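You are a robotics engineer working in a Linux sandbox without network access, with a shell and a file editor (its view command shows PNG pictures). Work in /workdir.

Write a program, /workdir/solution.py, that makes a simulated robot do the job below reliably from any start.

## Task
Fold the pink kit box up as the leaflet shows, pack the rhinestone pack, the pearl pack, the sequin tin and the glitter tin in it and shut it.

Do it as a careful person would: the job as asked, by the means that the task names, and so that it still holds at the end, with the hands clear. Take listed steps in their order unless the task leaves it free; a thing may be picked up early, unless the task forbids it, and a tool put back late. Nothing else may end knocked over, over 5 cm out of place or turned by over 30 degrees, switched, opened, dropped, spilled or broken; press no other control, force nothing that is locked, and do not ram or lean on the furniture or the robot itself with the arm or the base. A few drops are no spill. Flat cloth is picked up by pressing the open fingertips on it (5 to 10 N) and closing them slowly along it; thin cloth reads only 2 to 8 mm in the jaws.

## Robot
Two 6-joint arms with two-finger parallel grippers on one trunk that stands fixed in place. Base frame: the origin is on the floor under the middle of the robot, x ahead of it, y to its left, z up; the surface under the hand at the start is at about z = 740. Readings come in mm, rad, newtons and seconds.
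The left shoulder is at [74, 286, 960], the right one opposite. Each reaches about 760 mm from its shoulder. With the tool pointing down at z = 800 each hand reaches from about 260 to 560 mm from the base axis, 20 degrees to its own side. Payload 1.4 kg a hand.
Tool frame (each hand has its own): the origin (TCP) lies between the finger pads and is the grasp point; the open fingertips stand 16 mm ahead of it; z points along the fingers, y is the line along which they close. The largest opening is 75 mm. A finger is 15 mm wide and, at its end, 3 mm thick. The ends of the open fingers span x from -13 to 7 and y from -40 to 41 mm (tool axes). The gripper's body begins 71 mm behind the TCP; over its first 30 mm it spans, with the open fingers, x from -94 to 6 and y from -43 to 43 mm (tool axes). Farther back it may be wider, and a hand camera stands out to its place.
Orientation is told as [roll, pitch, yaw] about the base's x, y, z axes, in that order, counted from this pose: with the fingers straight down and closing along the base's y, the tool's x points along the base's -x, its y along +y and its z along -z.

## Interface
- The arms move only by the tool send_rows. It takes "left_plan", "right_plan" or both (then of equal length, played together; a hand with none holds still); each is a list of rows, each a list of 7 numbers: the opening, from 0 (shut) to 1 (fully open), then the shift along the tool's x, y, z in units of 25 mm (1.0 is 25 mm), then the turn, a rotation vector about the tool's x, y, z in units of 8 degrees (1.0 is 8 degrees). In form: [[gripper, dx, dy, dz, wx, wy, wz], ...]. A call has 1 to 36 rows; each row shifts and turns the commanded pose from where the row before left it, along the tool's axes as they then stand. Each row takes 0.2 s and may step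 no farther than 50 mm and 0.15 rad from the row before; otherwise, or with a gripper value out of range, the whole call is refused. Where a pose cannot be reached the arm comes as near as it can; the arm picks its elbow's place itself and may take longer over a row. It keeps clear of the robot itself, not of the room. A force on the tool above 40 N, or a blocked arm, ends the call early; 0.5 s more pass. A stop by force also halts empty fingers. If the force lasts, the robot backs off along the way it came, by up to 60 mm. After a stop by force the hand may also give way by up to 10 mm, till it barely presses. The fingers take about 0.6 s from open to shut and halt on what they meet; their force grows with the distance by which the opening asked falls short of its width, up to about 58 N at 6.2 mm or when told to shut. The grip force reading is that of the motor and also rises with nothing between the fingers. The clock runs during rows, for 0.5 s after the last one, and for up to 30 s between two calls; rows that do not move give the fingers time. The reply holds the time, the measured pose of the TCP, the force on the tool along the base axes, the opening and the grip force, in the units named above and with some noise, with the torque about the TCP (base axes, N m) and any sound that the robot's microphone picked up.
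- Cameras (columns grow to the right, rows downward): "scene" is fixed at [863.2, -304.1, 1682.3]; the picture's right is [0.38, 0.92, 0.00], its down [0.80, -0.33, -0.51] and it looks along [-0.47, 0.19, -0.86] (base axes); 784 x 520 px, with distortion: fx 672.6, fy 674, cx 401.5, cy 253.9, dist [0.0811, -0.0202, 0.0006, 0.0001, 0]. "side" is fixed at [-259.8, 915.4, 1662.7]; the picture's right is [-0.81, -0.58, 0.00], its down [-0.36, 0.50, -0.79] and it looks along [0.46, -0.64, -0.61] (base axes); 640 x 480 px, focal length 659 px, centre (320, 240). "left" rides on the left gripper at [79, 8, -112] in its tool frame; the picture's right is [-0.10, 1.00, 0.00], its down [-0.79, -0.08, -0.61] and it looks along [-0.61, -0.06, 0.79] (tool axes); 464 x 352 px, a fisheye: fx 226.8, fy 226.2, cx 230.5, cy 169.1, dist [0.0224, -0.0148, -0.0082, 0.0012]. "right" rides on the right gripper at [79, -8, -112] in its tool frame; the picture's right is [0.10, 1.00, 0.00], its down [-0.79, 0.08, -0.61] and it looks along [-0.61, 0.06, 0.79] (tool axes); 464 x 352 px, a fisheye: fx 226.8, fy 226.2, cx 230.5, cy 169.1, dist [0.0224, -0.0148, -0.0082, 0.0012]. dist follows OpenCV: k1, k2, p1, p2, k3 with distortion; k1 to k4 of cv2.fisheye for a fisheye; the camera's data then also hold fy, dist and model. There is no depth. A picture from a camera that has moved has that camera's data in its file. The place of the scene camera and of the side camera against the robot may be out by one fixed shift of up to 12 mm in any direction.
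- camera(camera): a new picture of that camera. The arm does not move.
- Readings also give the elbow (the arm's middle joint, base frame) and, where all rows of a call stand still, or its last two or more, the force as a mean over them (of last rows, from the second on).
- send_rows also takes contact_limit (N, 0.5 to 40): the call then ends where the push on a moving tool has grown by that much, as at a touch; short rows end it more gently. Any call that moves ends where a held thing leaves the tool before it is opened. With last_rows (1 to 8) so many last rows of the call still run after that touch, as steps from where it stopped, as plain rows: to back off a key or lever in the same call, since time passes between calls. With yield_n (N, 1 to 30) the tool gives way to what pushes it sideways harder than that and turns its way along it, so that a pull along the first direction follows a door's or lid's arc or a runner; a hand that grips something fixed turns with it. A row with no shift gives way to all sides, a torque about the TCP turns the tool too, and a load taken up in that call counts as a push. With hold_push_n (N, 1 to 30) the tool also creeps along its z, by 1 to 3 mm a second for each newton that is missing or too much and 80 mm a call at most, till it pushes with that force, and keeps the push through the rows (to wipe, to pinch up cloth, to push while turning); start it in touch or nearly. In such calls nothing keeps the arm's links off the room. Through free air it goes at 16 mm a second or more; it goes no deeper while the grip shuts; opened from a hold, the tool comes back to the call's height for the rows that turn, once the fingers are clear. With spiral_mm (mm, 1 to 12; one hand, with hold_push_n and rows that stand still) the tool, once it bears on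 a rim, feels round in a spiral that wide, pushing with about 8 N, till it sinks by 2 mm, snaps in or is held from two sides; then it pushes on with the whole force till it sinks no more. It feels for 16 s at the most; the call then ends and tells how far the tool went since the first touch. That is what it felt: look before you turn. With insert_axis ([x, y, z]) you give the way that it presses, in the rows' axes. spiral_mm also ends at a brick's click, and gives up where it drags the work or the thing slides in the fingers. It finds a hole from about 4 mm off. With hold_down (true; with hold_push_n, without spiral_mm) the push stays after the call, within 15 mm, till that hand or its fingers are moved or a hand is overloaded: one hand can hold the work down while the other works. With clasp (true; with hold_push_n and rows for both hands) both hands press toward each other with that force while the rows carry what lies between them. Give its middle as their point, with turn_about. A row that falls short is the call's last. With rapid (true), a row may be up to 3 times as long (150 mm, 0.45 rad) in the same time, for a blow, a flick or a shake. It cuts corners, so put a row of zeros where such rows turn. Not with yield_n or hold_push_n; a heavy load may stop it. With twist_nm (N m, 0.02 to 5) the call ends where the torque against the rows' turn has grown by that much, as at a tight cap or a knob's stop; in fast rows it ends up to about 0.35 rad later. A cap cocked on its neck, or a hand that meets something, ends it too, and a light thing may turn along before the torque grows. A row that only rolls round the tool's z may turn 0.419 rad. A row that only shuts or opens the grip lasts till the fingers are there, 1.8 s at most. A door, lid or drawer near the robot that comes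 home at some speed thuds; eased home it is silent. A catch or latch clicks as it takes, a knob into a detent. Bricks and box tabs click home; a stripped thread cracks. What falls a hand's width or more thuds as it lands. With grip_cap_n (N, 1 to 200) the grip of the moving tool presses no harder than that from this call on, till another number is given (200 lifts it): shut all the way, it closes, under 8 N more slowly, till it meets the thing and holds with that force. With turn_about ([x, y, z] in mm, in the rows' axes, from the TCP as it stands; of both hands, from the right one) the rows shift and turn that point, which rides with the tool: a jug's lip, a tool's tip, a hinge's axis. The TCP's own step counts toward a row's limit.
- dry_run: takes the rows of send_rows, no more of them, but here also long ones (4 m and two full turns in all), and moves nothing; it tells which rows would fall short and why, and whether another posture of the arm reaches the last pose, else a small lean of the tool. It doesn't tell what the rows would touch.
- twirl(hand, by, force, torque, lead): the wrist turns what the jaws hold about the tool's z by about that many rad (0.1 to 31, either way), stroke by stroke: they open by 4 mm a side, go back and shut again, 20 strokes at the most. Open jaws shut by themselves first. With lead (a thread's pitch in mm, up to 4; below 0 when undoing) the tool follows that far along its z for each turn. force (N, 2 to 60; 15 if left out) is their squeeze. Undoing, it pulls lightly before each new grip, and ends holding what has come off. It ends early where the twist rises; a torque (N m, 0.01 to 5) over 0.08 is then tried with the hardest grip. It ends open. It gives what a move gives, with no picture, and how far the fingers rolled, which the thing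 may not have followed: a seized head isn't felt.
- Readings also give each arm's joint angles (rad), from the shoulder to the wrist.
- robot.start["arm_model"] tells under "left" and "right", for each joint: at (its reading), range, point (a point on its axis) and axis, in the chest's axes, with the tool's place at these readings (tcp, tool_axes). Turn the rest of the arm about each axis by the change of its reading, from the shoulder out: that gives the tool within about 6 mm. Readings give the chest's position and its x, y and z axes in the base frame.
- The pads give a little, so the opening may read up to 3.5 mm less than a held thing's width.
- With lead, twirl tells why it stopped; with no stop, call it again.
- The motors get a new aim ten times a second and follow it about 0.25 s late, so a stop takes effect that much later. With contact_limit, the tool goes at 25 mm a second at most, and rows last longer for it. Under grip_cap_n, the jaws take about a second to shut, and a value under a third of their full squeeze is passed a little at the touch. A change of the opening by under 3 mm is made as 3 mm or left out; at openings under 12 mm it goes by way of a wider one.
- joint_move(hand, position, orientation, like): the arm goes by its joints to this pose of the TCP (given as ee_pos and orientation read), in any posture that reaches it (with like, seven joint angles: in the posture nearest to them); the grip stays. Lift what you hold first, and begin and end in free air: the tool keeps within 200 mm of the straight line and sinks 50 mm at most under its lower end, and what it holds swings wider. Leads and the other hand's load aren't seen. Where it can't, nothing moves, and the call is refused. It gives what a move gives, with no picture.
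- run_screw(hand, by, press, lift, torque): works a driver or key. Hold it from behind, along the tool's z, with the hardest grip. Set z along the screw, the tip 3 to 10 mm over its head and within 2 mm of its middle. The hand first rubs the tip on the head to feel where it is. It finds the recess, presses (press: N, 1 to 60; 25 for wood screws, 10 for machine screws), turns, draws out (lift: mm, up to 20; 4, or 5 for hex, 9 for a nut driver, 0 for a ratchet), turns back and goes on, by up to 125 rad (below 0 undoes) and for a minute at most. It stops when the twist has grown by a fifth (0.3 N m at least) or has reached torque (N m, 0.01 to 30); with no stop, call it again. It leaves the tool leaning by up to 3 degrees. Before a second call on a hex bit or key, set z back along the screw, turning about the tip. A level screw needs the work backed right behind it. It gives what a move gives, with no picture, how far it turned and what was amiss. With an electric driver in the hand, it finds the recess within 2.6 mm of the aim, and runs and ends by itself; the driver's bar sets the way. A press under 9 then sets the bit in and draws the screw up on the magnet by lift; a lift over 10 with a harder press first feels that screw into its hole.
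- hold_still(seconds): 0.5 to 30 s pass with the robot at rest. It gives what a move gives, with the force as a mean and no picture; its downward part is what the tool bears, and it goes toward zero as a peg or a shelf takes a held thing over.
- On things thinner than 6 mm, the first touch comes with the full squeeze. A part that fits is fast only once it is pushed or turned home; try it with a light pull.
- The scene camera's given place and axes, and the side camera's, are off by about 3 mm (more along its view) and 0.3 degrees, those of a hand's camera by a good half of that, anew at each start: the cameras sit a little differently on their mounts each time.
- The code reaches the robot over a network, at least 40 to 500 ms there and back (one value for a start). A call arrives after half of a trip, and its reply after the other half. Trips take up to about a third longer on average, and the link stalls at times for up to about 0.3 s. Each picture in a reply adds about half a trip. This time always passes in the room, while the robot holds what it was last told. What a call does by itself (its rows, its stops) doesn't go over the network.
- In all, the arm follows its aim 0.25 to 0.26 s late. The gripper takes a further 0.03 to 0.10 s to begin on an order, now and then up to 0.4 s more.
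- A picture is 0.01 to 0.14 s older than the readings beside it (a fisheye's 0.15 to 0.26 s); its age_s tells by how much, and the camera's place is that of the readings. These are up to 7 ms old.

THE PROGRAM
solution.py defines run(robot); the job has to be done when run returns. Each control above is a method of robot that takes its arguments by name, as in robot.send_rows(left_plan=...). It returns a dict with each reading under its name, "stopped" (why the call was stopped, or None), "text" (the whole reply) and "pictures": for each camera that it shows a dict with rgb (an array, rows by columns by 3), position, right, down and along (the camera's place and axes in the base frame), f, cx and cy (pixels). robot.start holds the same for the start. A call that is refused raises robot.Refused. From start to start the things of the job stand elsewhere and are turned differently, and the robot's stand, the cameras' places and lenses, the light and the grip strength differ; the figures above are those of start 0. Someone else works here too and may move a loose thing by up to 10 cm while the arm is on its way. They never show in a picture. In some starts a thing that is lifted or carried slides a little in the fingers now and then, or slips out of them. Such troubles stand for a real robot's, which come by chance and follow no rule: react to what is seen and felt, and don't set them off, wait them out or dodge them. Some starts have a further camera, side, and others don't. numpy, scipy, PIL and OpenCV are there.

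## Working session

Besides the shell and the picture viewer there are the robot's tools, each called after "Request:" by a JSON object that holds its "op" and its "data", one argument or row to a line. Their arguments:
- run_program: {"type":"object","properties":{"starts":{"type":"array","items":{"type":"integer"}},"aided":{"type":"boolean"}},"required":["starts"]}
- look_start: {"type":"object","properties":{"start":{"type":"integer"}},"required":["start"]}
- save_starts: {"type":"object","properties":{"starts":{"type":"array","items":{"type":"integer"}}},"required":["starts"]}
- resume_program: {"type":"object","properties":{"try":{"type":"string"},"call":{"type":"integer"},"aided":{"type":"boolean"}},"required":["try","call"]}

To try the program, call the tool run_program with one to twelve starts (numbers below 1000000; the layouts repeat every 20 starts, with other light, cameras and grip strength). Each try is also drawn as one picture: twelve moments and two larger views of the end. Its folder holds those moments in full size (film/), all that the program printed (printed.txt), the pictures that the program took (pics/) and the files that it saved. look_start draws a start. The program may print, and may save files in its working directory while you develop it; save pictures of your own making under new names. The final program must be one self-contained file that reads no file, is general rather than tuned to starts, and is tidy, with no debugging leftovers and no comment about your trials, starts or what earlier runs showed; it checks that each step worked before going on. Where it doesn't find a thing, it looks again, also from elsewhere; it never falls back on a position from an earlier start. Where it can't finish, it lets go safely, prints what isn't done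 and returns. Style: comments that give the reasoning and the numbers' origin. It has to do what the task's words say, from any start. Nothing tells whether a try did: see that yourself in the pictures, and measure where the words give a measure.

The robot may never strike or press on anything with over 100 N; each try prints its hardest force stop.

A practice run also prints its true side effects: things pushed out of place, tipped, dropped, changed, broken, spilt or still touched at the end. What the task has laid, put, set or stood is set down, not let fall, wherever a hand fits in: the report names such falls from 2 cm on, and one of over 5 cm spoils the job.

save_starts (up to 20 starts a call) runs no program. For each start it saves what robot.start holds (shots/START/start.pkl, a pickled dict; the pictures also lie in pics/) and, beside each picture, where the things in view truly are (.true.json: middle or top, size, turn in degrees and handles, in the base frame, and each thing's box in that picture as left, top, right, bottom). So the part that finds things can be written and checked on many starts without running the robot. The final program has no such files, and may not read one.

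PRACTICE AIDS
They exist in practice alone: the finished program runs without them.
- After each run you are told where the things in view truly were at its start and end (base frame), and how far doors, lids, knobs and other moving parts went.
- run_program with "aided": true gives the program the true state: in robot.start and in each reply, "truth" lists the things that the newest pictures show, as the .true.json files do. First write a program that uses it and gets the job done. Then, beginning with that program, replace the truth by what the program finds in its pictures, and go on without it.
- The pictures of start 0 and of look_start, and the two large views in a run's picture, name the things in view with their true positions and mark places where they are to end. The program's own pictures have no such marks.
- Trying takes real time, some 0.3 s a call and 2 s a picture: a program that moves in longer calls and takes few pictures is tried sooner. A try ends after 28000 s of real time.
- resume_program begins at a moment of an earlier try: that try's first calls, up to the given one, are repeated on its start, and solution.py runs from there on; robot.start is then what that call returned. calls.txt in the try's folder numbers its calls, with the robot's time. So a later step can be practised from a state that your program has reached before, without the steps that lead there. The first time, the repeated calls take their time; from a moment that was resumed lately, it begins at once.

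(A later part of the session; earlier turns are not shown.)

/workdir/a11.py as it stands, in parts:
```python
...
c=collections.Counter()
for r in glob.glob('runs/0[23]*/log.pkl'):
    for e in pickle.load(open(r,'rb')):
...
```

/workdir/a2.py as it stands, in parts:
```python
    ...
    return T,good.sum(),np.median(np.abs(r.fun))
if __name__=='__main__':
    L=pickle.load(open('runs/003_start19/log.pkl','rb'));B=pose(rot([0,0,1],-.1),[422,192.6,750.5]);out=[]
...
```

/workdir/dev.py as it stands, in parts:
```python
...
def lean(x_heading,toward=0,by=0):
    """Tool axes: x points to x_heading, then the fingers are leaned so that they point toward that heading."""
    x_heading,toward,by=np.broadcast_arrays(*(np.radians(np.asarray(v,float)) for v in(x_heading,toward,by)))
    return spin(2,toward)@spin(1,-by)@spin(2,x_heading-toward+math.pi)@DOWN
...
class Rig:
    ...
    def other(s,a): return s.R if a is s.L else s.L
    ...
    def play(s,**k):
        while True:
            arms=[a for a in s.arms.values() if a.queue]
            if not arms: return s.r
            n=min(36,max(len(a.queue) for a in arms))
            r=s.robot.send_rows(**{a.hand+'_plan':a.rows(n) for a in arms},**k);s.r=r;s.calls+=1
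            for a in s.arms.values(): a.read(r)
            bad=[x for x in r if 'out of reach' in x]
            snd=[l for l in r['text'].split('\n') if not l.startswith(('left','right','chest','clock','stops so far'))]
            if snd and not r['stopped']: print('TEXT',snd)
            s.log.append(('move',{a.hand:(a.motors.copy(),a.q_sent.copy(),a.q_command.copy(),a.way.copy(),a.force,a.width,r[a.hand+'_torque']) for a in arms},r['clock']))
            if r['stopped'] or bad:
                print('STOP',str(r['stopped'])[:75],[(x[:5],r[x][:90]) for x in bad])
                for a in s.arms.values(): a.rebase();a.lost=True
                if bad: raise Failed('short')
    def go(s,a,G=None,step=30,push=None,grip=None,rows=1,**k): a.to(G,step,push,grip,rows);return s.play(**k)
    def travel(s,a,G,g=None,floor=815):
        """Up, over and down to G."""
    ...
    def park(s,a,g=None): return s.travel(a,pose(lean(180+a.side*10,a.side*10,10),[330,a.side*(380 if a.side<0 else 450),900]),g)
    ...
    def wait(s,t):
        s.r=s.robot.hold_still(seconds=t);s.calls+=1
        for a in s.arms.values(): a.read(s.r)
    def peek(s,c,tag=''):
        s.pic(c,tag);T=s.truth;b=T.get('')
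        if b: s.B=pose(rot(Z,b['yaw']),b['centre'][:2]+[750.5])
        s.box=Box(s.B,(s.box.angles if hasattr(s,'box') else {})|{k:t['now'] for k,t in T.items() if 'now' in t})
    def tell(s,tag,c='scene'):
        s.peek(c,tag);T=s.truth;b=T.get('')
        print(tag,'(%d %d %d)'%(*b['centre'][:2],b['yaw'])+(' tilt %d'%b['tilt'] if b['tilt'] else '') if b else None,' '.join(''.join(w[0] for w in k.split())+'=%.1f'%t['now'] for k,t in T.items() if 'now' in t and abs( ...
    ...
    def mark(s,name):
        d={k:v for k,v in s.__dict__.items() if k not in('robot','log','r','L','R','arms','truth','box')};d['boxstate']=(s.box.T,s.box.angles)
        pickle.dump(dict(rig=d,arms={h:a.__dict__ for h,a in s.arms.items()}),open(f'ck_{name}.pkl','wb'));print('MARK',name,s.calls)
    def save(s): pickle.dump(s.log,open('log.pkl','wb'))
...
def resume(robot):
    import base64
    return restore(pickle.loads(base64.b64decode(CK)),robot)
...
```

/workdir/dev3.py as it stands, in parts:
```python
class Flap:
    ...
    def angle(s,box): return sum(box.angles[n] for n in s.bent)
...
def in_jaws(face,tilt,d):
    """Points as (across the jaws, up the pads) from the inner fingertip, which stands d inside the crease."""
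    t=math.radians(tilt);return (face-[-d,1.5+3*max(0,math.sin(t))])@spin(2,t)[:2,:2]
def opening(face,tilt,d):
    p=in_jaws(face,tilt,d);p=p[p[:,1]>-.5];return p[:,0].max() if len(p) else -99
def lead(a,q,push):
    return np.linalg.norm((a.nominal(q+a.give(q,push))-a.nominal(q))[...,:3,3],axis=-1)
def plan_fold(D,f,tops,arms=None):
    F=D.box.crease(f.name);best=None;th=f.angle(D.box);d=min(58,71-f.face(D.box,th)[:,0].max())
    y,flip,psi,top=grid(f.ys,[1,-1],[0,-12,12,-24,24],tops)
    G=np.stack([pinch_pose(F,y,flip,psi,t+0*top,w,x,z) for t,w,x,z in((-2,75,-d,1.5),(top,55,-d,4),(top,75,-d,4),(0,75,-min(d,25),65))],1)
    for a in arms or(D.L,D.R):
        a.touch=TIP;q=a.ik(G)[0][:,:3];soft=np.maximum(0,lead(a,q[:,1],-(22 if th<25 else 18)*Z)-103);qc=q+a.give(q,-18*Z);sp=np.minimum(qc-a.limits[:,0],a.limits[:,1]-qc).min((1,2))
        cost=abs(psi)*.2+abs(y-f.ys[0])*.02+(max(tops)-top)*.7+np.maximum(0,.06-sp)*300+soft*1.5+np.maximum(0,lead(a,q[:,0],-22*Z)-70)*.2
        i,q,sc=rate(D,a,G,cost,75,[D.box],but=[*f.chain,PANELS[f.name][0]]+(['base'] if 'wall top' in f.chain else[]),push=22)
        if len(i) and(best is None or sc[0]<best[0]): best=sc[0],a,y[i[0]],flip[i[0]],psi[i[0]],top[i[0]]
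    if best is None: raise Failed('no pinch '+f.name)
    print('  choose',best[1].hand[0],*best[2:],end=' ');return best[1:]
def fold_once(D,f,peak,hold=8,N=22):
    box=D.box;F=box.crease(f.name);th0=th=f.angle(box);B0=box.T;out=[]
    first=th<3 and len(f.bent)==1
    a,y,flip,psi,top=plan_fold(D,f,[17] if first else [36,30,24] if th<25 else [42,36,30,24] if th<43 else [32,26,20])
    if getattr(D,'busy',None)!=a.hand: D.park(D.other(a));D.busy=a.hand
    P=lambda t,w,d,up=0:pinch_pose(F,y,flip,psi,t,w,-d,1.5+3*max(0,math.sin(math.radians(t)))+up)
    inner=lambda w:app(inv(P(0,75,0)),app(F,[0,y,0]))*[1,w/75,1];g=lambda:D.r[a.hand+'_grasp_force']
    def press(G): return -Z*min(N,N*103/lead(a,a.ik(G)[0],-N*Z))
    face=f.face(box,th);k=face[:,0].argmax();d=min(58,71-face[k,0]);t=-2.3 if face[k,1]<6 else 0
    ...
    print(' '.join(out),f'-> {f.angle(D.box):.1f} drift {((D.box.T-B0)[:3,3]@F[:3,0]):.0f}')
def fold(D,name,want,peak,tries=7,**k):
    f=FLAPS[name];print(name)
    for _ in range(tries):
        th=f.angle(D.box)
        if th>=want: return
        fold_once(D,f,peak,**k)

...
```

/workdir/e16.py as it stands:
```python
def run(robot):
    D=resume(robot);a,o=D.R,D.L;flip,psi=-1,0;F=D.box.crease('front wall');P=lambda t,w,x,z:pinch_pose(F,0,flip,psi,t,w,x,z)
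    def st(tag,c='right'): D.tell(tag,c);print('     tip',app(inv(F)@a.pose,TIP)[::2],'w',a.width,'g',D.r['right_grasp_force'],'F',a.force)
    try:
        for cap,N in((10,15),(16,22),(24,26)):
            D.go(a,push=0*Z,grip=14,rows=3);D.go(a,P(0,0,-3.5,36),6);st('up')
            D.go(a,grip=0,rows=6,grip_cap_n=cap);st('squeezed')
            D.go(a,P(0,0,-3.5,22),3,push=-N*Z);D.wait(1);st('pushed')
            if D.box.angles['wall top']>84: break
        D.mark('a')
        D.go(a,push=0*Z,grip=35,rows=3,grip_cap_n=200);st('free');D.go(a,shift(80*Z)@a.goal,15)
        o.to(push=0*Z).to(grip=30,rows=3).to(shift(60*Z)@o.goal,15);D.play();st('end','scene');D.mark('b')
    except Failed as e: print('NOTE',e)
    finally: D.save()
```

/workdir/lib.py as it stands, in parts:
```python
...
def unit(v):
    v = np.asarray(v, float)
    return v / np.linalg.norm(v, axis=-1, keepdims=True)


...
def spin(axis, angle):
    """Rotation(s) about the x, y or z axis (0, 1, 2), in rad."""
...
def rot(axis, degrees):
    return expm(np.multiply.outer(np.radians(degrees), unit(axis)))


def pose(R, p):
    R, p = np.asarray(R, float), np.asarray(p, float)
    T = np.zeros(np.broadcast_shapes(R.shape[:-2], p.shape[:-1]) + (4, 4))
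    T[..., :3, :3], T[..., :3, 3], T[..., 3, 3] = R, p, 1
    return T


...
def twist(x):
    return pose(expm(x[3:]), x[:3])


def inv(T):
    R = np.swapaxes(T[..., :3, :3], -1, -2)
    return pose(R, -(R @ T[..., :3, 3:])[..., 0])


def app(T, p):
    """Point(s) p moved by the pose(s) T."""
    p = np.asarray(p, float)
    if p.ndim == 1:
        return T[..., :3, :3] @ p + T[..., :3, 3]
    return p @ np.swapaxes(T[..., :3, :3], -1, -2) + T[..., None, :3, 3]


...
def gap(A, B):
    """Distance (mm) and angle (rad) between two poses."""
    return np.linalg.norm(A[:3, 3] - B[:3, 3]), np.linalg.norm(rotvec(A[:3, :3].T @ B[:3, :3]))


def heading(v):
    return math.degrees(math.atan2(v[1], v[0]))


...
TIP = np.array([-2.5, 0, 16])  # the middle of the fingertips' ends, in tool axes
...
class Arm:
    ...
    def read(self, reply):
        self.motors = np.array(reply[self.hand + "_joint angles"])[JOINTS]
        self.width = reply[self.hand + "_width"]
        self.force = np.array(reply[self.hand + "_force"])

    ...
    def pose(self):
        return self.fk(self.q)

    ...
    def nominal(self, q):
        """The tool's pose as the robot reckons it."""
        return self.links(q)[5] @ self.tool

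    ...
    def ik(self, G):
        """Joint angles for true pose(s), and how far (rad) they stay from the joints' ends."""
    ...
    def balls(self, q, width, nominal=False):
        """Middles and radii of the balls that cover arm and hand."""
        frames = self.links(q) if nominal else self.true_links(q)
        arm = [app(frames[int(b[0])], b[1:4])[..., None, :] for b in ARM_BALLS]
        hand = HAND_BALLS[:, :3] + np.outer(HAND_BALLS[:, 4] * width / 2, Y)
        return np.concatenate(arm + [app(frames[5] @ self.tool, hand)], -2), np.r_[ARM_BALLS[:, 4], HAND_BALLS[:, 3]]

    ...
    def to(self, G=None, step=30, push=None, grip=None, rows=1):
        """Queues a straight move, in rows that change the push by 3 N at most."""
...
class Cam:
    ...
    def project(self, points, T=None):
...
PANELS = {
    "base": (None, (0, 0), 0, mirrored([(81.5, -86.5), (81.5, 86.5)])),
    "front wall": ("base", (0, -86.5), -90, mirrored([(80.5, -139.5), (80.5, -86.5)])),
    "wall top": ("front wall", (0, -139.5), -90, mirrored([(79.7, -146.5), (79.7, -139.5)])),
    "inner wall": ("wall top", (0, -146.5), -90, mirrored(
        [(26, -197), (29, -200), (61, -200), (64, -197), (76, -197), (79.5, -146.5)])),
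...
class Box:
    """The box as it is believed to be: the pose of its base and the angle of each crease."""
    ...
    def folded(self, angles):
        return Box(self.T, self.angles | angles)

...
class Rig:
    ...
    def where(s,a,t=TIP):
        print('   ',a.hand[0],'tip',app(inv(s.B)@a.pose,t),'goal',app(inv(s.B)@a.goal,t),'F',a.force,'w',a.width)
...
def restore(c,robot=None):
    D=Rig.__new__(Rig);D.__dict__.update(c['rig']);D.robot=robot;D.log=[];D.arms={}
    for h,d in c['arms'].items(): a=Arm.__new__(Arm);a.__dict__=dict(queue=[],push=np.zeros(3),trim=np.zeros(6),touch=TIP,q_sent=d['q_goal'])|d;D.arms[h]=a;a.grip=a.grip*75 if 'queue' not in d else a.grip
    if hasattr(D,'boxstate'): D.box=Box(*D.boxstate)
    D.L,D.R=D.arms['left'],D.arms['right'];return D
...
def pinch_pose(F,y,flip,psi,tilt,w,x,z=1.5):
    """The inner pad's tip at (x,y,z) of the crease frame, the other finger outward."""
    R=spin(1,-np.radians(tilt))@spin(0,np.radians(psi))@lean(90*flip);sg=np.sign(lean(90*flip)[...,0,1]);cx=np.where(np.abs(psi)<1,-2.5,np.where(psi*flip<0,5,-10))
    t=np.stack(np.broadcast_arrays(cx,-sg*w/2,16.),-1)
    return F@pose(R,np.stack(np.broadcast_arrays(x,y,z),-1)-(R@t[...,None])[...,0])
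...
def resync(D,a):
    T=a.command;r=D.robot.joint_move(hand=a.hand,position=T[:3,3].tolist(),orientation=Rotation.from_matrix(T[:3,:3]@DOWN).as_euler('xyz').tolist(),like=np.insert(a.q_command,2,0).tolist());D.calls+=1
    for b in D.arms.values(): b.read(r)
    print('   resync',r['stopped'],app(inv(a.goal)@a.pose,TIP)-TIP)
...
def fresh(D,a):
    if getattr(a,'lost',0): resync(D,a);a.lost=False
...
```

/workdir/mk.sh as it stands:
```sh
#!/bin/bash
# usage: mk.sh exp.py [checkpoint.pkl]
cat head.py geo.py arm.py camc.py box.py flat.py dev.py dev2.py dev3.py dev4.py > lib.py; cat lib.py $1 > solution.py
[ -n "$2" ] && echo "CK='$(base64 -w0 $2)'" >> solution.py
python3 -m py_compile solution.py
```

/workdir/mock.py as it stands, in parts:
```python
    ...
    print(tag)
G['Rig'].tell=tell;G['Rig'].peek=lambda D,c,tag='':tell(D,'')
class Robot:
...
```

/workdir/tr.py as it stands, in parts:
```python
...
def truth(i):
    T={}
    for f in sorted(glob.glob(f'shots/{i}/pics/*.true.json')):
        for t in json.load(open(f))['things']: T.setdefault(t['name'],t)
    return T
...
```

```bash
cd /workdir && cat > see.py <<'E'
# ---------------------------------------------------------------- seeing the box

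NAMES = list(PANELS)
PLAN_CORNER = np.array([-150, -220])
PLAN = np.full((590, 300), -1, np.int16)  # which panel lies at each square millimetre of the blank
for _i, _name in enumerate(NAMES):
    cv2.fillPoly(PLAN, [np.int32((np.array(PANELS[_name][3]) - PLAN_CORNER) * 16)], _i, shift=4)


def panel_at(p):
    i = np.clip(np.rint(p[..., :2] - PLAN_CORNER), 0, [299, 589]).astype(int)
    return PLAN[i[..., 1], i[..., 0]]


def edge_points(step=6):
    """Points along the panels' outlines: panel, place, outward normal, and the crease they lie on (-1: a cut)."""
    found = []
    for i, (name, (parent, _, _, outline)) in enumerate(PANELS.items()):
        for a, b in zip(np.array(outline), np.roll(outline, -1, 0)):
            length = np.linalg.norm(b - a)
            normal = unit([b[1] - a[1], a[0] - b[0], 0])
            for t in np.linspace(3, length - 3, max(1, round(length / step))) if length > 9 else []:
                p = np.r_[a + (b - a) * t / length, 0]
                j = int(panel_at(p + 1.6 * normal))
                crease = -1 if j < 0 or j == i else i if NAMES[j] == parent else j if PANELS[NAMES[j]][0] == name else -1
                found.append((i, p, normal, crease))
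    return [np.array(x) for x in zip(*found)]


EDGE_PANEL, EDGE_AT, EDGE_NORMAL, EDGE_CREASE = edge_points()


def is_card(rgb):
    """Pink in the shade, up to white where the picture is overexposed."""
    r, g, b = np.moveaxis(rgb, -1, 0)
    return (r > 1.12 * g + 6) & (b > 0.72 * g) & (r > 50) | (r > 200) & (r > g - 12)


class View(Cam):
    """A picture made ready for finding edges. The balls are the parts of the robot that may hide things."""

    def __init__(self, picture, balls):
        super().__init__(picture)
        self.balls = balls
        self.spread = (1.0, 0.004) if self.fisheye else (6.0, 0.008)  # doubt about its place (mm) and axes (rad)
        self.smooth = cv2.GaussianBlur(self.rgb.astype("f4"), (0, 0), 0.7)

    def colours(self, pixels):
        p = np.ascontiguousarray(pixels, "f4")
        return cv2.remap(self.smooth, p.reshape(len(p), -1, 2), None, cv2.INTER_LINEAR).reshape(p.shape[:-1] + (3,))

    def sees(self, points, frames=(), own=None):
        """Which points are in the picture and hidden neither by the robot nor by other panels."""
        eye, p = self.T[:3, 3], self.project(points)
        reach = np.linalg.norm(points - eye, axis=1)
        rays = (points - eye) / reach[:, None]
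        seen = (p > 6).all(1) & (p < np.array(self.rgb.shape[1::-1]) - 7).all(1) & (rays @ self.T[:3, 2] > 0.5)
        middles, radii = self.balls[0] - eye, self.balls[1]
        along = rays @ middles.T
        hit = ((middles ** 2).sum(1) - along ** 2 < (radii + 0.008 * along) ** 2) & (along > radii + 15) & (along < reach[:, None])
        seen &= ~hit.any(1)
        for i, T in enumerate(frames):
            start, way = app(inv(T), eye), rays @ T[:3, :3]
            for face in (-1.5, 1.5):
                t = (face - start[2]) / np.where(np.abs(way[:, 2]) < 1e-6, 1e-6, way[:, 2])
                seen &= ~((t > 0) & (t < reach - 5) & (own != i) & (panel_at(start + way * t[:, None]) == i))
        return seen

    def edges(self, box, only=None):
        """The box's edges as this picture should show them: the rim of each panel's near face."""
        frames = np.array(list(box.frames().values()))
        fold = np.array([box.angles[n] for n in NAMES])[EDGE_CREASE] * (EDGE_CREASE >= 0)
        k = np.flatnonzero(((EDGE_CREASE < 0) | (fold > 25)) & (True if only is None else np.isin(EDGE_PANEL, only)))
        T, normal = frames[EDGE_PANEL[k]], EDGE_NORMAL[k]
        eye = unit(app(inv(T), self.T[:3, 3]) - EDGE_AT[k])
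        up = np.sign(eye[:, 2])
        # Inside a fold the two faces meet short of the crease.
        at = EDGE_AT[k] + np.outer(1.5 * up, Z) - normal * (1.5 * np.tan(np.radians(np.minimum(fold[k], 120)) / 2) * (up > 0))[:, None]
        cut = (EDGE_CREASE[k] < 0) & ((eye * normal).sum(1) > 0)  # the card's thickness shows
        offsets = np.stack([0 * normal, np.cross(Z, normal), normal, np.outer(-3 * up * cut, Z)], 1)
        points = app(T, at[:, None] + offsets)
        keep = self.sees(points[:, 0], frames, EDGE_PANEL[k]) & (np.abs(eye[:, 2]) > 0.1)
        p = self.project(points[keep].reshape(-1, 3)).reshape(-1, 4, 2)
        across = unit((p[:, 1] - p[:, 0])[:, ::-1] * [1, -1] + 1e-9)
        across *= np.sign(((p[:, 2] - p[:, 0]) * across).sum(1))[:, None]
        return dict(panel=EDGE_PANEL[k][keep], at=at[keep], pixel=p[:, 0], across=across,
                    band=((p[:, 3] - p[:, 0]) * across).sum(1), crease=EDGE_CREASE[k][keep] >= 0)

    def contrast(self, edges, steps):
        """How well each edge fits when shifted across itself by these steps (pixels): 0 to 1."""
        along = edges["across"][:, None, ::-1] * [1, -1]

        def colour(offset):
            p = edges["pixel"][:, None] + (steps + offset)[..., None] * edges["across"][:, None]
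            return (self.colours(p - 1.5 * along) + self.colours(p) + self.colours(p + 1.5 * along)) / 3

        def change(offset):
            return np.linalg.norm(np.log((colour(offset - 0.9) + 15) / (colour(offset + 0.9) + 15)), axis=-1)

        zero = np.zeros((len(along), 1))
        strength = np.maximum((change(zero) + change(edges["band"][:, None])) / 2 - 0.02, 0)
        return strength / (strength + 0.2) * is_card(colour(zero - 2.0))

    def support(self, box, only=None):
        """The summed contrast along the box's edges, less what any line through the picture would get."""
        edges = self.edges(box, only)
        return (self.contrast(edges, np.array([-0.8, 0, 0.8])).max(1) - 0.15).sum() if len(edges["at"]) else 0.0


def fit_box(box, views, free, doubt=8.0, ranges=(10, 6, 3, 2)):
    """Fits the box's place and the free creases (name: doubt in degrees) to the edges in the views.

    Returns the box, the share of its edges that were found, and the doubt left about each free crease."""
    places = [view.T for view in views]
    spread = np.r_[doubt, doubt, doubt / 150, list(free.values()), np.repeat([view.spread for view in views], 3)]
    n = 3 + len(free)

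    def unpack(x):
        x = x * spread
        angles = {name: box.angles[name] + d for name, d in zip(free, x[3:n])}
        return (Box(box.T @ pose(spin(2, x[2]), [x[0], x[1], 0]), box.angles | angles),
                [T @ twist(d) for T, d in zip(places, x[n:].reshape(-1, 6))])

    def misfit(x):
        moved, eyes = unpack(x)
        frames = np.array(list(moved.frames().values()))
        return np.concatenate([((view.project(app(frames[e["panel"]], e["at"][:, None])[:, 0], eye) - e["pixel"]) * e["across"]).sum(1)
                               for view, eye, e in zip(views, eyes, found)])

    x = np.zeros(len(spread))
    for reach in ranges:
        moved, eyes = unpack(x)
        found, weights = [], []
        for view, eye in zip(views, eyes):
            view.T = eye
            e, steps = view.edges(moved), np.arange(-reach - 0.5, reach + 0.6, 0.5) * (1 if view.fisheye else 0.7)
            if len(e["at"]):
                c = view.contrast(e, steps)
                i, k = np.argmax((c * (1 - 0.4 * (steps / steps[-1]) ** 2))[:, 1:-1], 1) + 1, np.arange(len(c))
                before, best, after = c[k, i - 1], c[k, i], c[k, i + 1]
                fine = np.clip(0.5 * (before - after) / np.minimum(before - 2 * best + after, -1e-4), -1, 1)
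                e["pixel"] = e["pixel"] + (steps[i] + fine * (steps[1] - steps[0]))[:, None] * e["across"]
                weights.append(np.clip((best - 0.1) / 0.3, 0, 1) * np.where(e["crease"], 0.3, 1))
            found.append(e)
        if sum(w.sum() for w in weights) < 15:
            return box, 0.0, dict(free)
        weights, r = np.concatenate(weights), misfit(x)
        J = np.column_stack([(misfit(x + d) - r) / 0.01 for d in 0.01 * np.eye(len(x))])
        dx = np.zeros(len(x))
        for scale in np.geomspace(reach, max(0.7, reach / 4), 6):
            # Neighbouring points err alike, so each counts as if it were good to only 2.5 px.
            w = weights / (1 + ((r + J @ dx) / scale) ** 2) ** 2 / 2.5 ** 2
            H = J.T @ (w[:, None] * J) + np.eye(len(x))
            dx = -np.linalg.solve(H, J.T @ (w * r) + x)
        x = x + dx
    moved, eyes = unpack(x)
    for view, eye in zip(views, eyes):
        view.T = eye
    cuts = ~np.concatenate([e["crease"] for e in found])
    share = ((np.abs(misfit(x)) < 1.3) & (weights > 0.3))[cuts].mean()
    return moved, share, dict(zip(free, (np.sqrt(np.diag(np.linalg.inv(H))) * spread)[3:n]))


def carried(name):
    """The numbers of this panel and of all that hang on it."""
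    return [NAMES.index(name)] + [i for child in NAMES if PANELS[child][0] == name for i in carried(child)]


def best_angle(box, views, name, angles):
    """The angle of one crease, of those offered, that the views support best."""
    scores = [sum(view.support(box.folded({name: t}), carried(name)) for view in views) for t in angles]
    return angles[int(np.argmax(scores))]
E
sed -i 's/box.py flat.py/box.py see.py flat.py/' mk.sh; ./mk.sh e16.py
cat > vt.py <<'E'
import glob,pickle,time,sys
exec(open('lib.py').read())
def load(run):
    d=glob.glob(f'runs/{run}*')[0];D=restore(pickle.load(open(sorted(glob.glob(d+'/ck_*.pkl'))[0],'rb')));ang={}
    for e in pickle.load(open(d+'/log.pkl','rb')):
        if e[0]!='pic': continue
        _,c,tag,pic,arms,T=e;ang=ang|{k:t['now'] for k,t in T.items() if 'now' in t};b=T['']
        def view(pic=pic,arms=arms,c=c):
            bl=[D.arms[h].balls(arms[h][0],arms[h][2]) for h in arms];v=View(pic,[np.concatenate(x) for x in zip(*bl)])
            if c in arms: v.T=arms[c][1]@inv(D.arms[c].nominal(arms[c][3]))@v.T
            return v
        yield c,tag,view,Box(pose(rot(Z,b['yaw']),b['centre'][:2]+[750.5]),ang),T
def draw(v,box,s=2):
    im=cv2.resize(v.rgb[...,::-1],None,fx=s,fy=s,interpolation=cv2.INTER_CUBIC);e=v.edges(box)
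    for p,c in zip(e['pixel'],e['crease']): cv2.circle(im,tuple(np.int32((p+.5)*s*4-2)),5,(255,0,0) if c else(0,200,0),-1,cv2.LINE_AA,2)
    return im
def short(k): return ''.join(w[0] for w in k.split())
if __name__=='__main__':
    rng=np.random.default_rng(0);ims=[];show=[int(i) for i in sys.argv[3].split(',')] if len(sys.argv)>3 else[]
    for i,(c,tag,view,box,T) in enumerate(load(sys.argv[1])):
        if i%int(sys.argv[2]) and i not in show: continue
        v=view();free={k:8 for k,t in box.angles.items() if t>3 and k!='inner wall'};t0=time.time()
        b0=Box(box.T@pose(rot(Z,rng.normal()*1),[*rng.normal(size=2)*3,0]),box.angles|{k:box.angles[k]+rng.normal()*4 for k in free})
        b,share,sd=fit_box(b0,[v],free);d=inv(box.T)@b.T
        print(i,c[0],'%.2f'%share,d[:2,3],'%.1f'%heading(d[:3,0]),' '.join('%s %.0f%+.1f(%.1f)'%(short(k),box.angles[k],b.angles[k]-box.angles[k],sd[k]) for k in free),'%.1fs'%(time.time()-t0))
        if i in show: ims.append(cv2.resize(draw(v,b),(696,528),interpolation=cv2.INTER_AREA))
    if ims: cv2.imwrite('v/a.png',np.hstack(ims))
E
python3 vt.py 026 2 4,20
```

```text
0 s 0.98 [-4.7 -6. ] -0.2  0.1s
2 l 0.84 [-1.3  1.3] -0.2  0.0s
4 l 0.80 [-0.8 -1.1] -0.2  0.0s
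6 l 0.80 [-0.7  0.9] -0.4  0.0s
8 l 0.72 [-1.2 -0.3] -0.3 ls 8+0.1(3.4) 0.0s
10 l 0.92 [-0.1 -3.5] -0.1 ls 27-1.4(3.1) 0.1s
12 l 0.89 [-0.1 -1.8] -0.1 ls 42-1.5(1.6) 0.1s
14 l 0.91 [ 0.2 -1.2] -0.1 ls 62-1.3(0.9) 0.1s
16 l 0.96 [-1.4  0.6] -0.1 ls 75-0.9(0.8) 0.1s
18 l 0.70 [0.6 7.2] -0.0 ls 75-4.7(5.2) rs 10-4.3(6.2) 0.1s
20 l 0.83 [1.5 0.7] -0.4 ls 75-6.7(4.4) rs 21+2.7(2.1) 0.1s
22 l 0.92 [0.9 0.5] -0.7 ls 75-5.6(3.9) rs 10+1.9(3.4) 0.1s
24 l 0.87 [0.3 1.8] -0.6 ls 74-3.4(4.2) rs 23+2.0(1.7) 0.1s
26 l 0.78 [-1.7 -0.5] -0.4 ls 74-4.3(3.9) rs 35+0.3(1.3) 0.1s
28 l 0.87 [-0.6 -1.2] -0.3 ls 74-5.1(3.3) rs 59-1.5(1.0) 0.1s
30 l 0.77 [-2.2  0.1] -0.2 ls 74-4.4(2.4) rs 82+6.3(8.0) 0.1s
32 l 0.88 [-1.1 -0.5] -0.2 wt 8+0.9(2.5) ls 74+1.5(0.9) rs 81-4.0(2.5) 0.1s
34 l 0.87 [-1.  -0.2] -0.1 wt 13+0.2(2.2) ls 74+1.7(0.8) rs 81-3.6(2.5) 0.1s
36 l 0.92 [-0.8 -0.1] -0.1 wt 17-0.1(2.2) ls 74-0.4(0.8) rs 81-3.9(2.3) 0.1s
38 l 0.94 [-0.5  0.6] -0.1 wt 31+0.3(1.3) ls 74+0.5(1.0) rs 81-2.9(2.0) 0.1s
40 l 0.74 [ 2.  -0.5] -0.2 wt 56-0.9(0.8) ls 74-1.5(0.8) rs 81-9.0(2.9) 0.1s
42 l 0.96 [-1.3  1.4] -0.2 wt 81+2.2(7.9) ls 74-0.3(0.7) rs 81-2.4(1.7) 0.1s
44 l 0.88 [-1.1  1.4] -0.3 wt 93-2.8(8.0) ls 74-0.5(0.7) rs 81-4.6(1.9) 0.1s
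```

View /workdir/v/a.png

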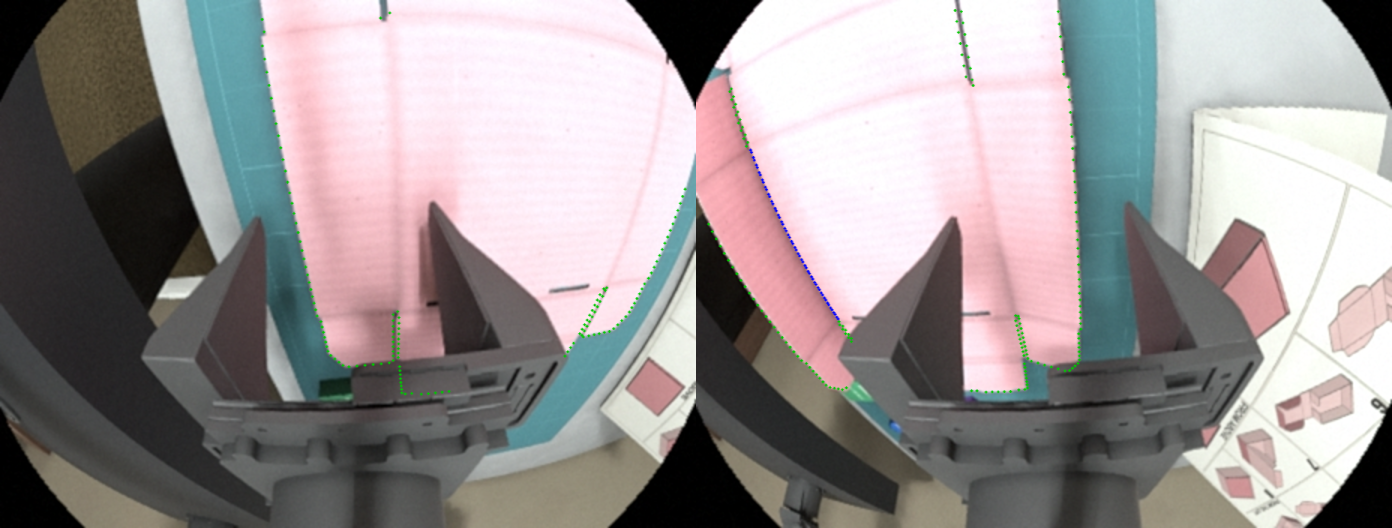

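```bash
cd /workdir
cut -c1-150 runs/026_start10/printed.txt | head -24; cut -c1-170 runs/025_start10/printed.txt | head -30
```

```text
start (385 65 -1) 
left side
  choose l 0 -1 0 17 0 7 8 | 6 5 0 aim 25 is 2 d 12 w 62 N 22 -> 1.7 drift 1
  choose l 0 -1 0 17 0 4 6 | 5 3 0 aim 27 is 3 d 12 w 62 N 22 -> 2.8 drift 1
  choose l 0 -1 0 17 0 9 9 | 8 6 0 aim 28 is 3 d 12 w 62 N 22 -> 2.8 drift 1
  choose l 0 -1 0 17 0 4 11 | 10 8 5 aim 28 is 23 d 12 w 62 N 22 -> 8.1 drift 1
  choose l 0 -1 12 36 6 3 5 | 4 12 7 4 5 1 aim 54 is 52 d 8 w 56 N 22 -> 27.2 drift 0
  choose l 0 -1 12 36 0 | 6 5 0 0 0 aim 80 is 75 d 19 w 52 N 22 -> 42.0 drift 0
  choose l 0 -1 12 36 0 | 0 0 0 0 0 aim 110 is 107 d 30 w 37 N 22 -> 62.2 drift 0
  choose l 0 -1 12 32 aim 138 is 127 d 45 w 30 N 22 -> 75.2 drift -1
right side
  choose l 28 1 0 17 9 13 | 12 9 5 aim 26 is 25 d 14 w 65 N 22 -> 9.6 drift -1
  choose l 28 1 0 48 6 11 | 8 4 6 1 3 0 0 aim 69 is 21 d 11 w 53 N 16 -> 20.6 drift -6
  choose l 28 1 0 48 3 | 0 0 0 0 0 0 0 aim 79 is 10 d 7 w 47 N 17 -> 9.7 drift 1
  choose l 28 1 0 48 STOP stopped in row 2 (left hand): the held thing left the tool; the commanded p []
8 13 | 11 5 2 5 2 4 0 aim 65 is 23 d 8 w 53 N 17 -> 22.8 drift -7
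  choose l 28 1 0 48    resync None [-2.2 -2.4  4.7]
STOP stopped in row 2 (left hand): the held thing left the tool; the commanded p []
6 | 1 3 0 0 0 3 0 aim 90 is 35 d 19 w 49 N -0 -> 34.9 drift -8
  choose l 0 1 0 48    resync None [-2.3 -3.6  8.8]
8 | 0 0 0 0 0 1 0 aim 110 is 103 d 23 w 37 N 18 -> 59.3 drift -4
  choose l 0 1 0 32 aim 138 is 138 d 43 w 29 N 21 -> 81.6 drift 0
MARK a 230
inner wall
start (385 65 -1) 
21 0 0.5 9 | 8 11 9 10 th 11.3 9.5 Fz 18 rest 0.3 drift -3
21 -12 0.5 11 | 9 0 0 0 th 11.5 0.2 Fz 19 rest 0.2 drift -1
21 -25 0.5 9 | 6 11 6 12 th 11.0 9.1 Fz 18 rest 0.4 drift -1
21 10 0.5 11 | 9 11 0 0 th 10.5 0.5 Fz 19 rest 0.5 drift -2
21 0 0.85 0 3 | 0 0 0 0 th 1.0 1.0 Fz 18 rest 1.0 drift 0
21 -12 0.85 0 1 | 0 0 0 0 th 1.4 1.4 Fz 18 rest 1.4 drift 0
21 -25 0.85 0 5 | 3 10 7 6 th 11.3 9.0 Fz 17 rest 0.4 drift -1
21 10 0.85 5 | 0 0 0 0 th 0.5 0.5 Fz 17 rest 0.5 drift 0
15 0 0.5 10 | 7 0 0 0 th 11.9 0.2 Fz 13 rest 0.2 drift -1
15 -12 0.5 5 | 0 0 0 0 th 0.2 0.2 Fz 13 rest 0.2 drift 0
15 -25 0.5 7 | 4 0 0 0 th 11.1 0.4 Fz 13 rest 0.4 drift -1
15 10 0.5 6 | 4 8 0 0 th 10.9 0.4 Fz 13 rest 0.4 drift -2
15 0 0.85 0 1 | 0 0 0 0 th 0.4 0.4 Fz 13 rest 0.4 drift 1
15 -12 0.85 0 1 | 0 0 0 0 th 1.5 1.4 Fz 12 rest 1.4 drift 0
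15 -25 0.85 0 3 | 0 0 0 0 th 0.7 0.7 Fz 13 rest 0.7 drift 0
15 10 0.85 2 1 | 0 0 0 0 th 0.6 0.6 Fz 13 rest 0.6 drift 0
```

```bash
cd /workdir && python3 - <<'E'
s=open('dev.py').read()
s=s.replace("    def tell(s,tag,c='scene'):","""    def view(s,c,tag=''):
        s.pic(c,tag);v=View(s.log[-1][3],[np.concatenate(x) for x in zip(*[a.balls(a.q,a.width) for a in s.arms.values()])])
        if c in s.arms: a=s.arms[c];v.T=a.pose@inv(a.nominal(a.motors))@v.T
        return v
    def look(s,c,name=None,guess=None):
        v=s.view(c,'look');box,_,_=fit_box(s.box if guess is None else s.box.folded({name:guess}),[v],{name:15} if name else{},10,(14,8,4))
        if name: box=box.folded({name:best_angle(box,[v],name,np.arange(0,125,1.5))})
        s.box,share,sd=fit_box(box,[v],{name:4} if name else{},4,(5,3,2));b=s.truth.get('')
        print(f'[{share:.2f}',(s.box.T[:2,3]-b['centre'][:2]) if b else'',f"{s.box.angles[name]-s.truth[name]['now']:+.1f}" if name in s.truth else'',end='] ')
    def tell(s,tag,c='scene'):""")
s=s.replace("if snd and not r['stopped']: print('TEXT',snd)","snd=[l for l in snd if not l.startswith('stopped')]\n            if snd: print('TEXT',snd)")
s=s.replace("""        for a in s.arms.values(): a.read(s.r)
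""","""        for a in s.arms.values(): a.read(s.r)
        if 'click' in s.r['text'] or 'sound' in s.r['text']: print('HEARD',s.r['text'][:200])
""")
open('dev.py','w').write(s)
s=open('dev3.py').read()
a=s.index('def fold_once');b=s.index('def fold(D')
s=s[:a]+'''def fold_once(D,f,peak,hold=7,N=22):
    box=D.box;F=box.crease(f.name);th0=th=max(0,f.angle(box));B0=box.T;out=[];first=th<3.5
    a,y,flip,psi,top=plan_fold(D,f,[17] if first else [36,30,24] if th<43 else [32,26,20])
    if getattr(D,'busy',None)!=a.hand: D.park(D.other(a));D.busy=a.hand
    P=lambda t,w,d,up=0:pinch_pose(F,y,flip,psi,t,w,-d,1.5+3*max(0,math.sin(math.radians(t)))+up)
    inner=lambda w:app(inv(P(0,75,0)),app(F,[0,y,0]))*[1,w/75,1];g=lambda:D.r[a.hand+'_grasp_force']
    def press(G): return -Z*min(N,N*103/lead(a,a.ik(G)[0],-N*Z))
    face=f.face(box,th);k=face[:,0].argmax();d=min(14 if first else 20 if th<20 else 58,71-face[k,0]);t=-2.3 if face[k,1]<6 else 0
    w0=min(75,d+face[k,0]+8);above=P(t,w0,d,max(25,face[:,1].max()+10))
    if gap(a.goal,above)[0]>70 or gap(a.goal,above)[1]>.6: D.travel(a,above,w0)
    if getattr(a,'lost',0): D.go(a,above,grip=w0);resync(D,a);a.lost=False
    a.touch=inner(10 if t<0 else w0)
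    a.to(above,15,grip=w0).to(P(t,w0,d,7),12).to(P(t,w0,d),3,-3*Z).to(push=press(P(t,w0,d)))
    w=min(72,d+face[k,0]);s0=max(0,in_jaws(face[k],t,d)[1]);ok=True
    if th<43:
        w-=3;d-=1;a.to(P(t,w+1,d),3,grip=w,rows=2).to(rows=1);D.play();out.append(f'{g():.0f}');a.touch=inner(w*.7)
        for _ in range(3 if th<12 else 0):
            if g()<9.5: w-=3.05;d-=2 if g()>3 else 0;D.go(a,grip=w,rows=2);out.append(f'{g():.0f}')
        out.append('|');slow=not first and th0<22
        for t in np.linspace(t,top,math.ceil((top-t)/(5 if first or slow else 7.5))+1)[1:]:
            while in_jaws(f.face(box,th)[k],t,d)[1]<s0 and th<110: th+=.5
            need=in_jaws(f.face(box,th)[k],t,d)[0]-1
            if not first and(need<w-2 or slow and g()<6.5 and d>6): w=min(need,w-3.05);d-=need-w
            a.touch=inner(w);G=P(t,w+1,d);a.to(G,30,press(G),grip=w,rows=2).to(rows=4 if slow and t>12 else 1)
            if first or slow:
                D.play();out.append(f'{g():.0f}')
                if getattr(a,'lost',0) or (first or d<=6) and g()<6.3: ok=False;break
    if th0>=43 or ok and th-t>=36:
        th1,t1=th,t;peak=min(peak,110+.9*d)
        for th in np.linspace(th1,max(peak,th1),math.ceil(max(peak-th1,1)/6)+1)[1:]:
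            face=f.face(box,th);tt=t1+(top-t1)*min(1,(th-th1)/max(105-th1,25));p=in_jaws(face[int(len(face)*.62)],0,d)
            if th>110: tt=min(tt,math.degrees(math.atan2(p[1],p[0])))
            if in_jaws(face,tt,d)[:,0].min()<2: break
            t=tt;w=opening(face,t,d);a.touch=inner(w*np.interp(th,[120,170],[1,0]));G=P(t,w,d);a.to(G,20,press(G),grip=w)
    D.play()
    if not getattr(a,'lost',0) and(th0>12 or g()>2): D.wait(hold)
    if VERB: D.pic(a.hand);out.append(f"is {D.truth.get(f.name,{}).get('now')}")
    out.append(f'aim {th:.0f} d {d:.0f} w {w:.0f} N {-a.push[2]:.0f}')
    rest=max(th0,.65*(th-11));face=f.face(box,rest);back=min(d,66-face[:,0].max())
    if th>140: a.to(P(25,w,d),10)
    a.touch=inner(75);a.to(P(min(max(t,25*(th>140)),30),w,d),10,-10*Z).to(P(min(max(t,25*(th>140)),30),75,d),10,grip=75,rows=2).to(P(min(t,15),75,d,8),12,0*Z).to(P(0,75,back,max(45,face[:,1].max()+15)),15);D.play();D.look(a.hand,f.name,rest)
    print(' '.join(out),f'-> {f.angle(D.box):.1f} drift {((D.box.T-B0)[:3,3]@F[:3,0]):.0f}')
VERB=True
'''+s[b:]
s=s.replace("d=min(58,71-f.face(D.box,th)[:,0].max())","d=min(14 if th<3.5 else 20 if th<20 else 58,71-f.face(D.box,th)[:,0].max())")
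open('dev3.py','w').write(s)
s=open('mock.py').read()
s=s.replace("G['Rig'].tell=tell;","G['Rig'].look=lambda D,*a:tell(D,'');G['Rig'].pic=lambda D,*a:setattr(D,'truth',{});G['Rig'].tell=tell;")
open('mock.py','w').write(s)
E
cat > e17.py <<'E'
def run(robot):
    D=resume(robot);a=D.R;D.L.lost=D.R.lost=True;F=D.box.crease('front wall');D.busy=None
    try:
        D.park(D.L);P=lambda z:pose(F[:3,:3]@lean(180),np.zeros(3))
        G=lambda z:pinch_pose(F,0,-1,0,0,0,-5.5,z)
        D.go(a,G(75),grip=0,rows=3);fresh(D,a);a.touch=TIP;a.to(G(56),4,-2*Z).to(push=-22*Z);D.play();D.wait(1);D.tell('pressed','right');a.to(push=0*Z).to(G(90),12);D.play();D.tell('free','right')
        fold(D,'lid flap',88,152,10);D.mark('a')
        fold(D,'left lid wing',82,142,10);fold(D,'right lid wing',82,142,10);D.park(D.L);D.tell('end');D.mark('b')
    except Failed as e: print('NOTE',e)
    finally: D.save()
E
./mk.sh e17.py runs/034_start10/ck_b.pkl && W=150 python3 mock.py
```

```text
mock ok
  choose l 0 1 0 17    resync None [ 0.  0. -0.]
10 | 10 10 10 10 is None aim 26 d 13 w 57 N 22 -> 10.1 drift 0
  choose l 0 1 0 36 
10 | 10 10 10 10 10 10 10 10 is None aim 61 d 17 w 54 N 22 -> 32.5 drift 0
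  choose l 0 1 0 36 
10 | is None aim 136 d 29 w 20 N 22 -> 81.6 drift 0
  choose l 0 1 0 32 
is None aim 152 d 58 w 34 N 22 -> 91.7 drift 0
  choose l 5 -1 -24 17 
10 | 10 10 10 10 is None aim 27 d 13 w 57 N 22 -> 10.2 drift 0
  choose l -10 -1 -24 36 
10 | 10 10 10 10 10 10 10 10 is None aim 62 d 18 w 53 N 22 -> 33.0 drift 0
  choose l 5 -1 -12 36 
10 | is None aim 137 d 30 w 20 N 22 -> 82.2 drift 0
  choose l 10 1 0 17 
10 | 10 10 10 10 is None aim 27 d 13 w 57 N 22 -> 10.3 drift 0
  choose l 10 1 24 36 
10 | 10 10 10 10 10 10 10 10 is None aim 62 d 18 w 53 N 22 -> 33.0 drift 0
  choose l 10 1 12 36 
10 | is None aim 137 d 31 w 20 N 20 -> 82.2 drift 0
```

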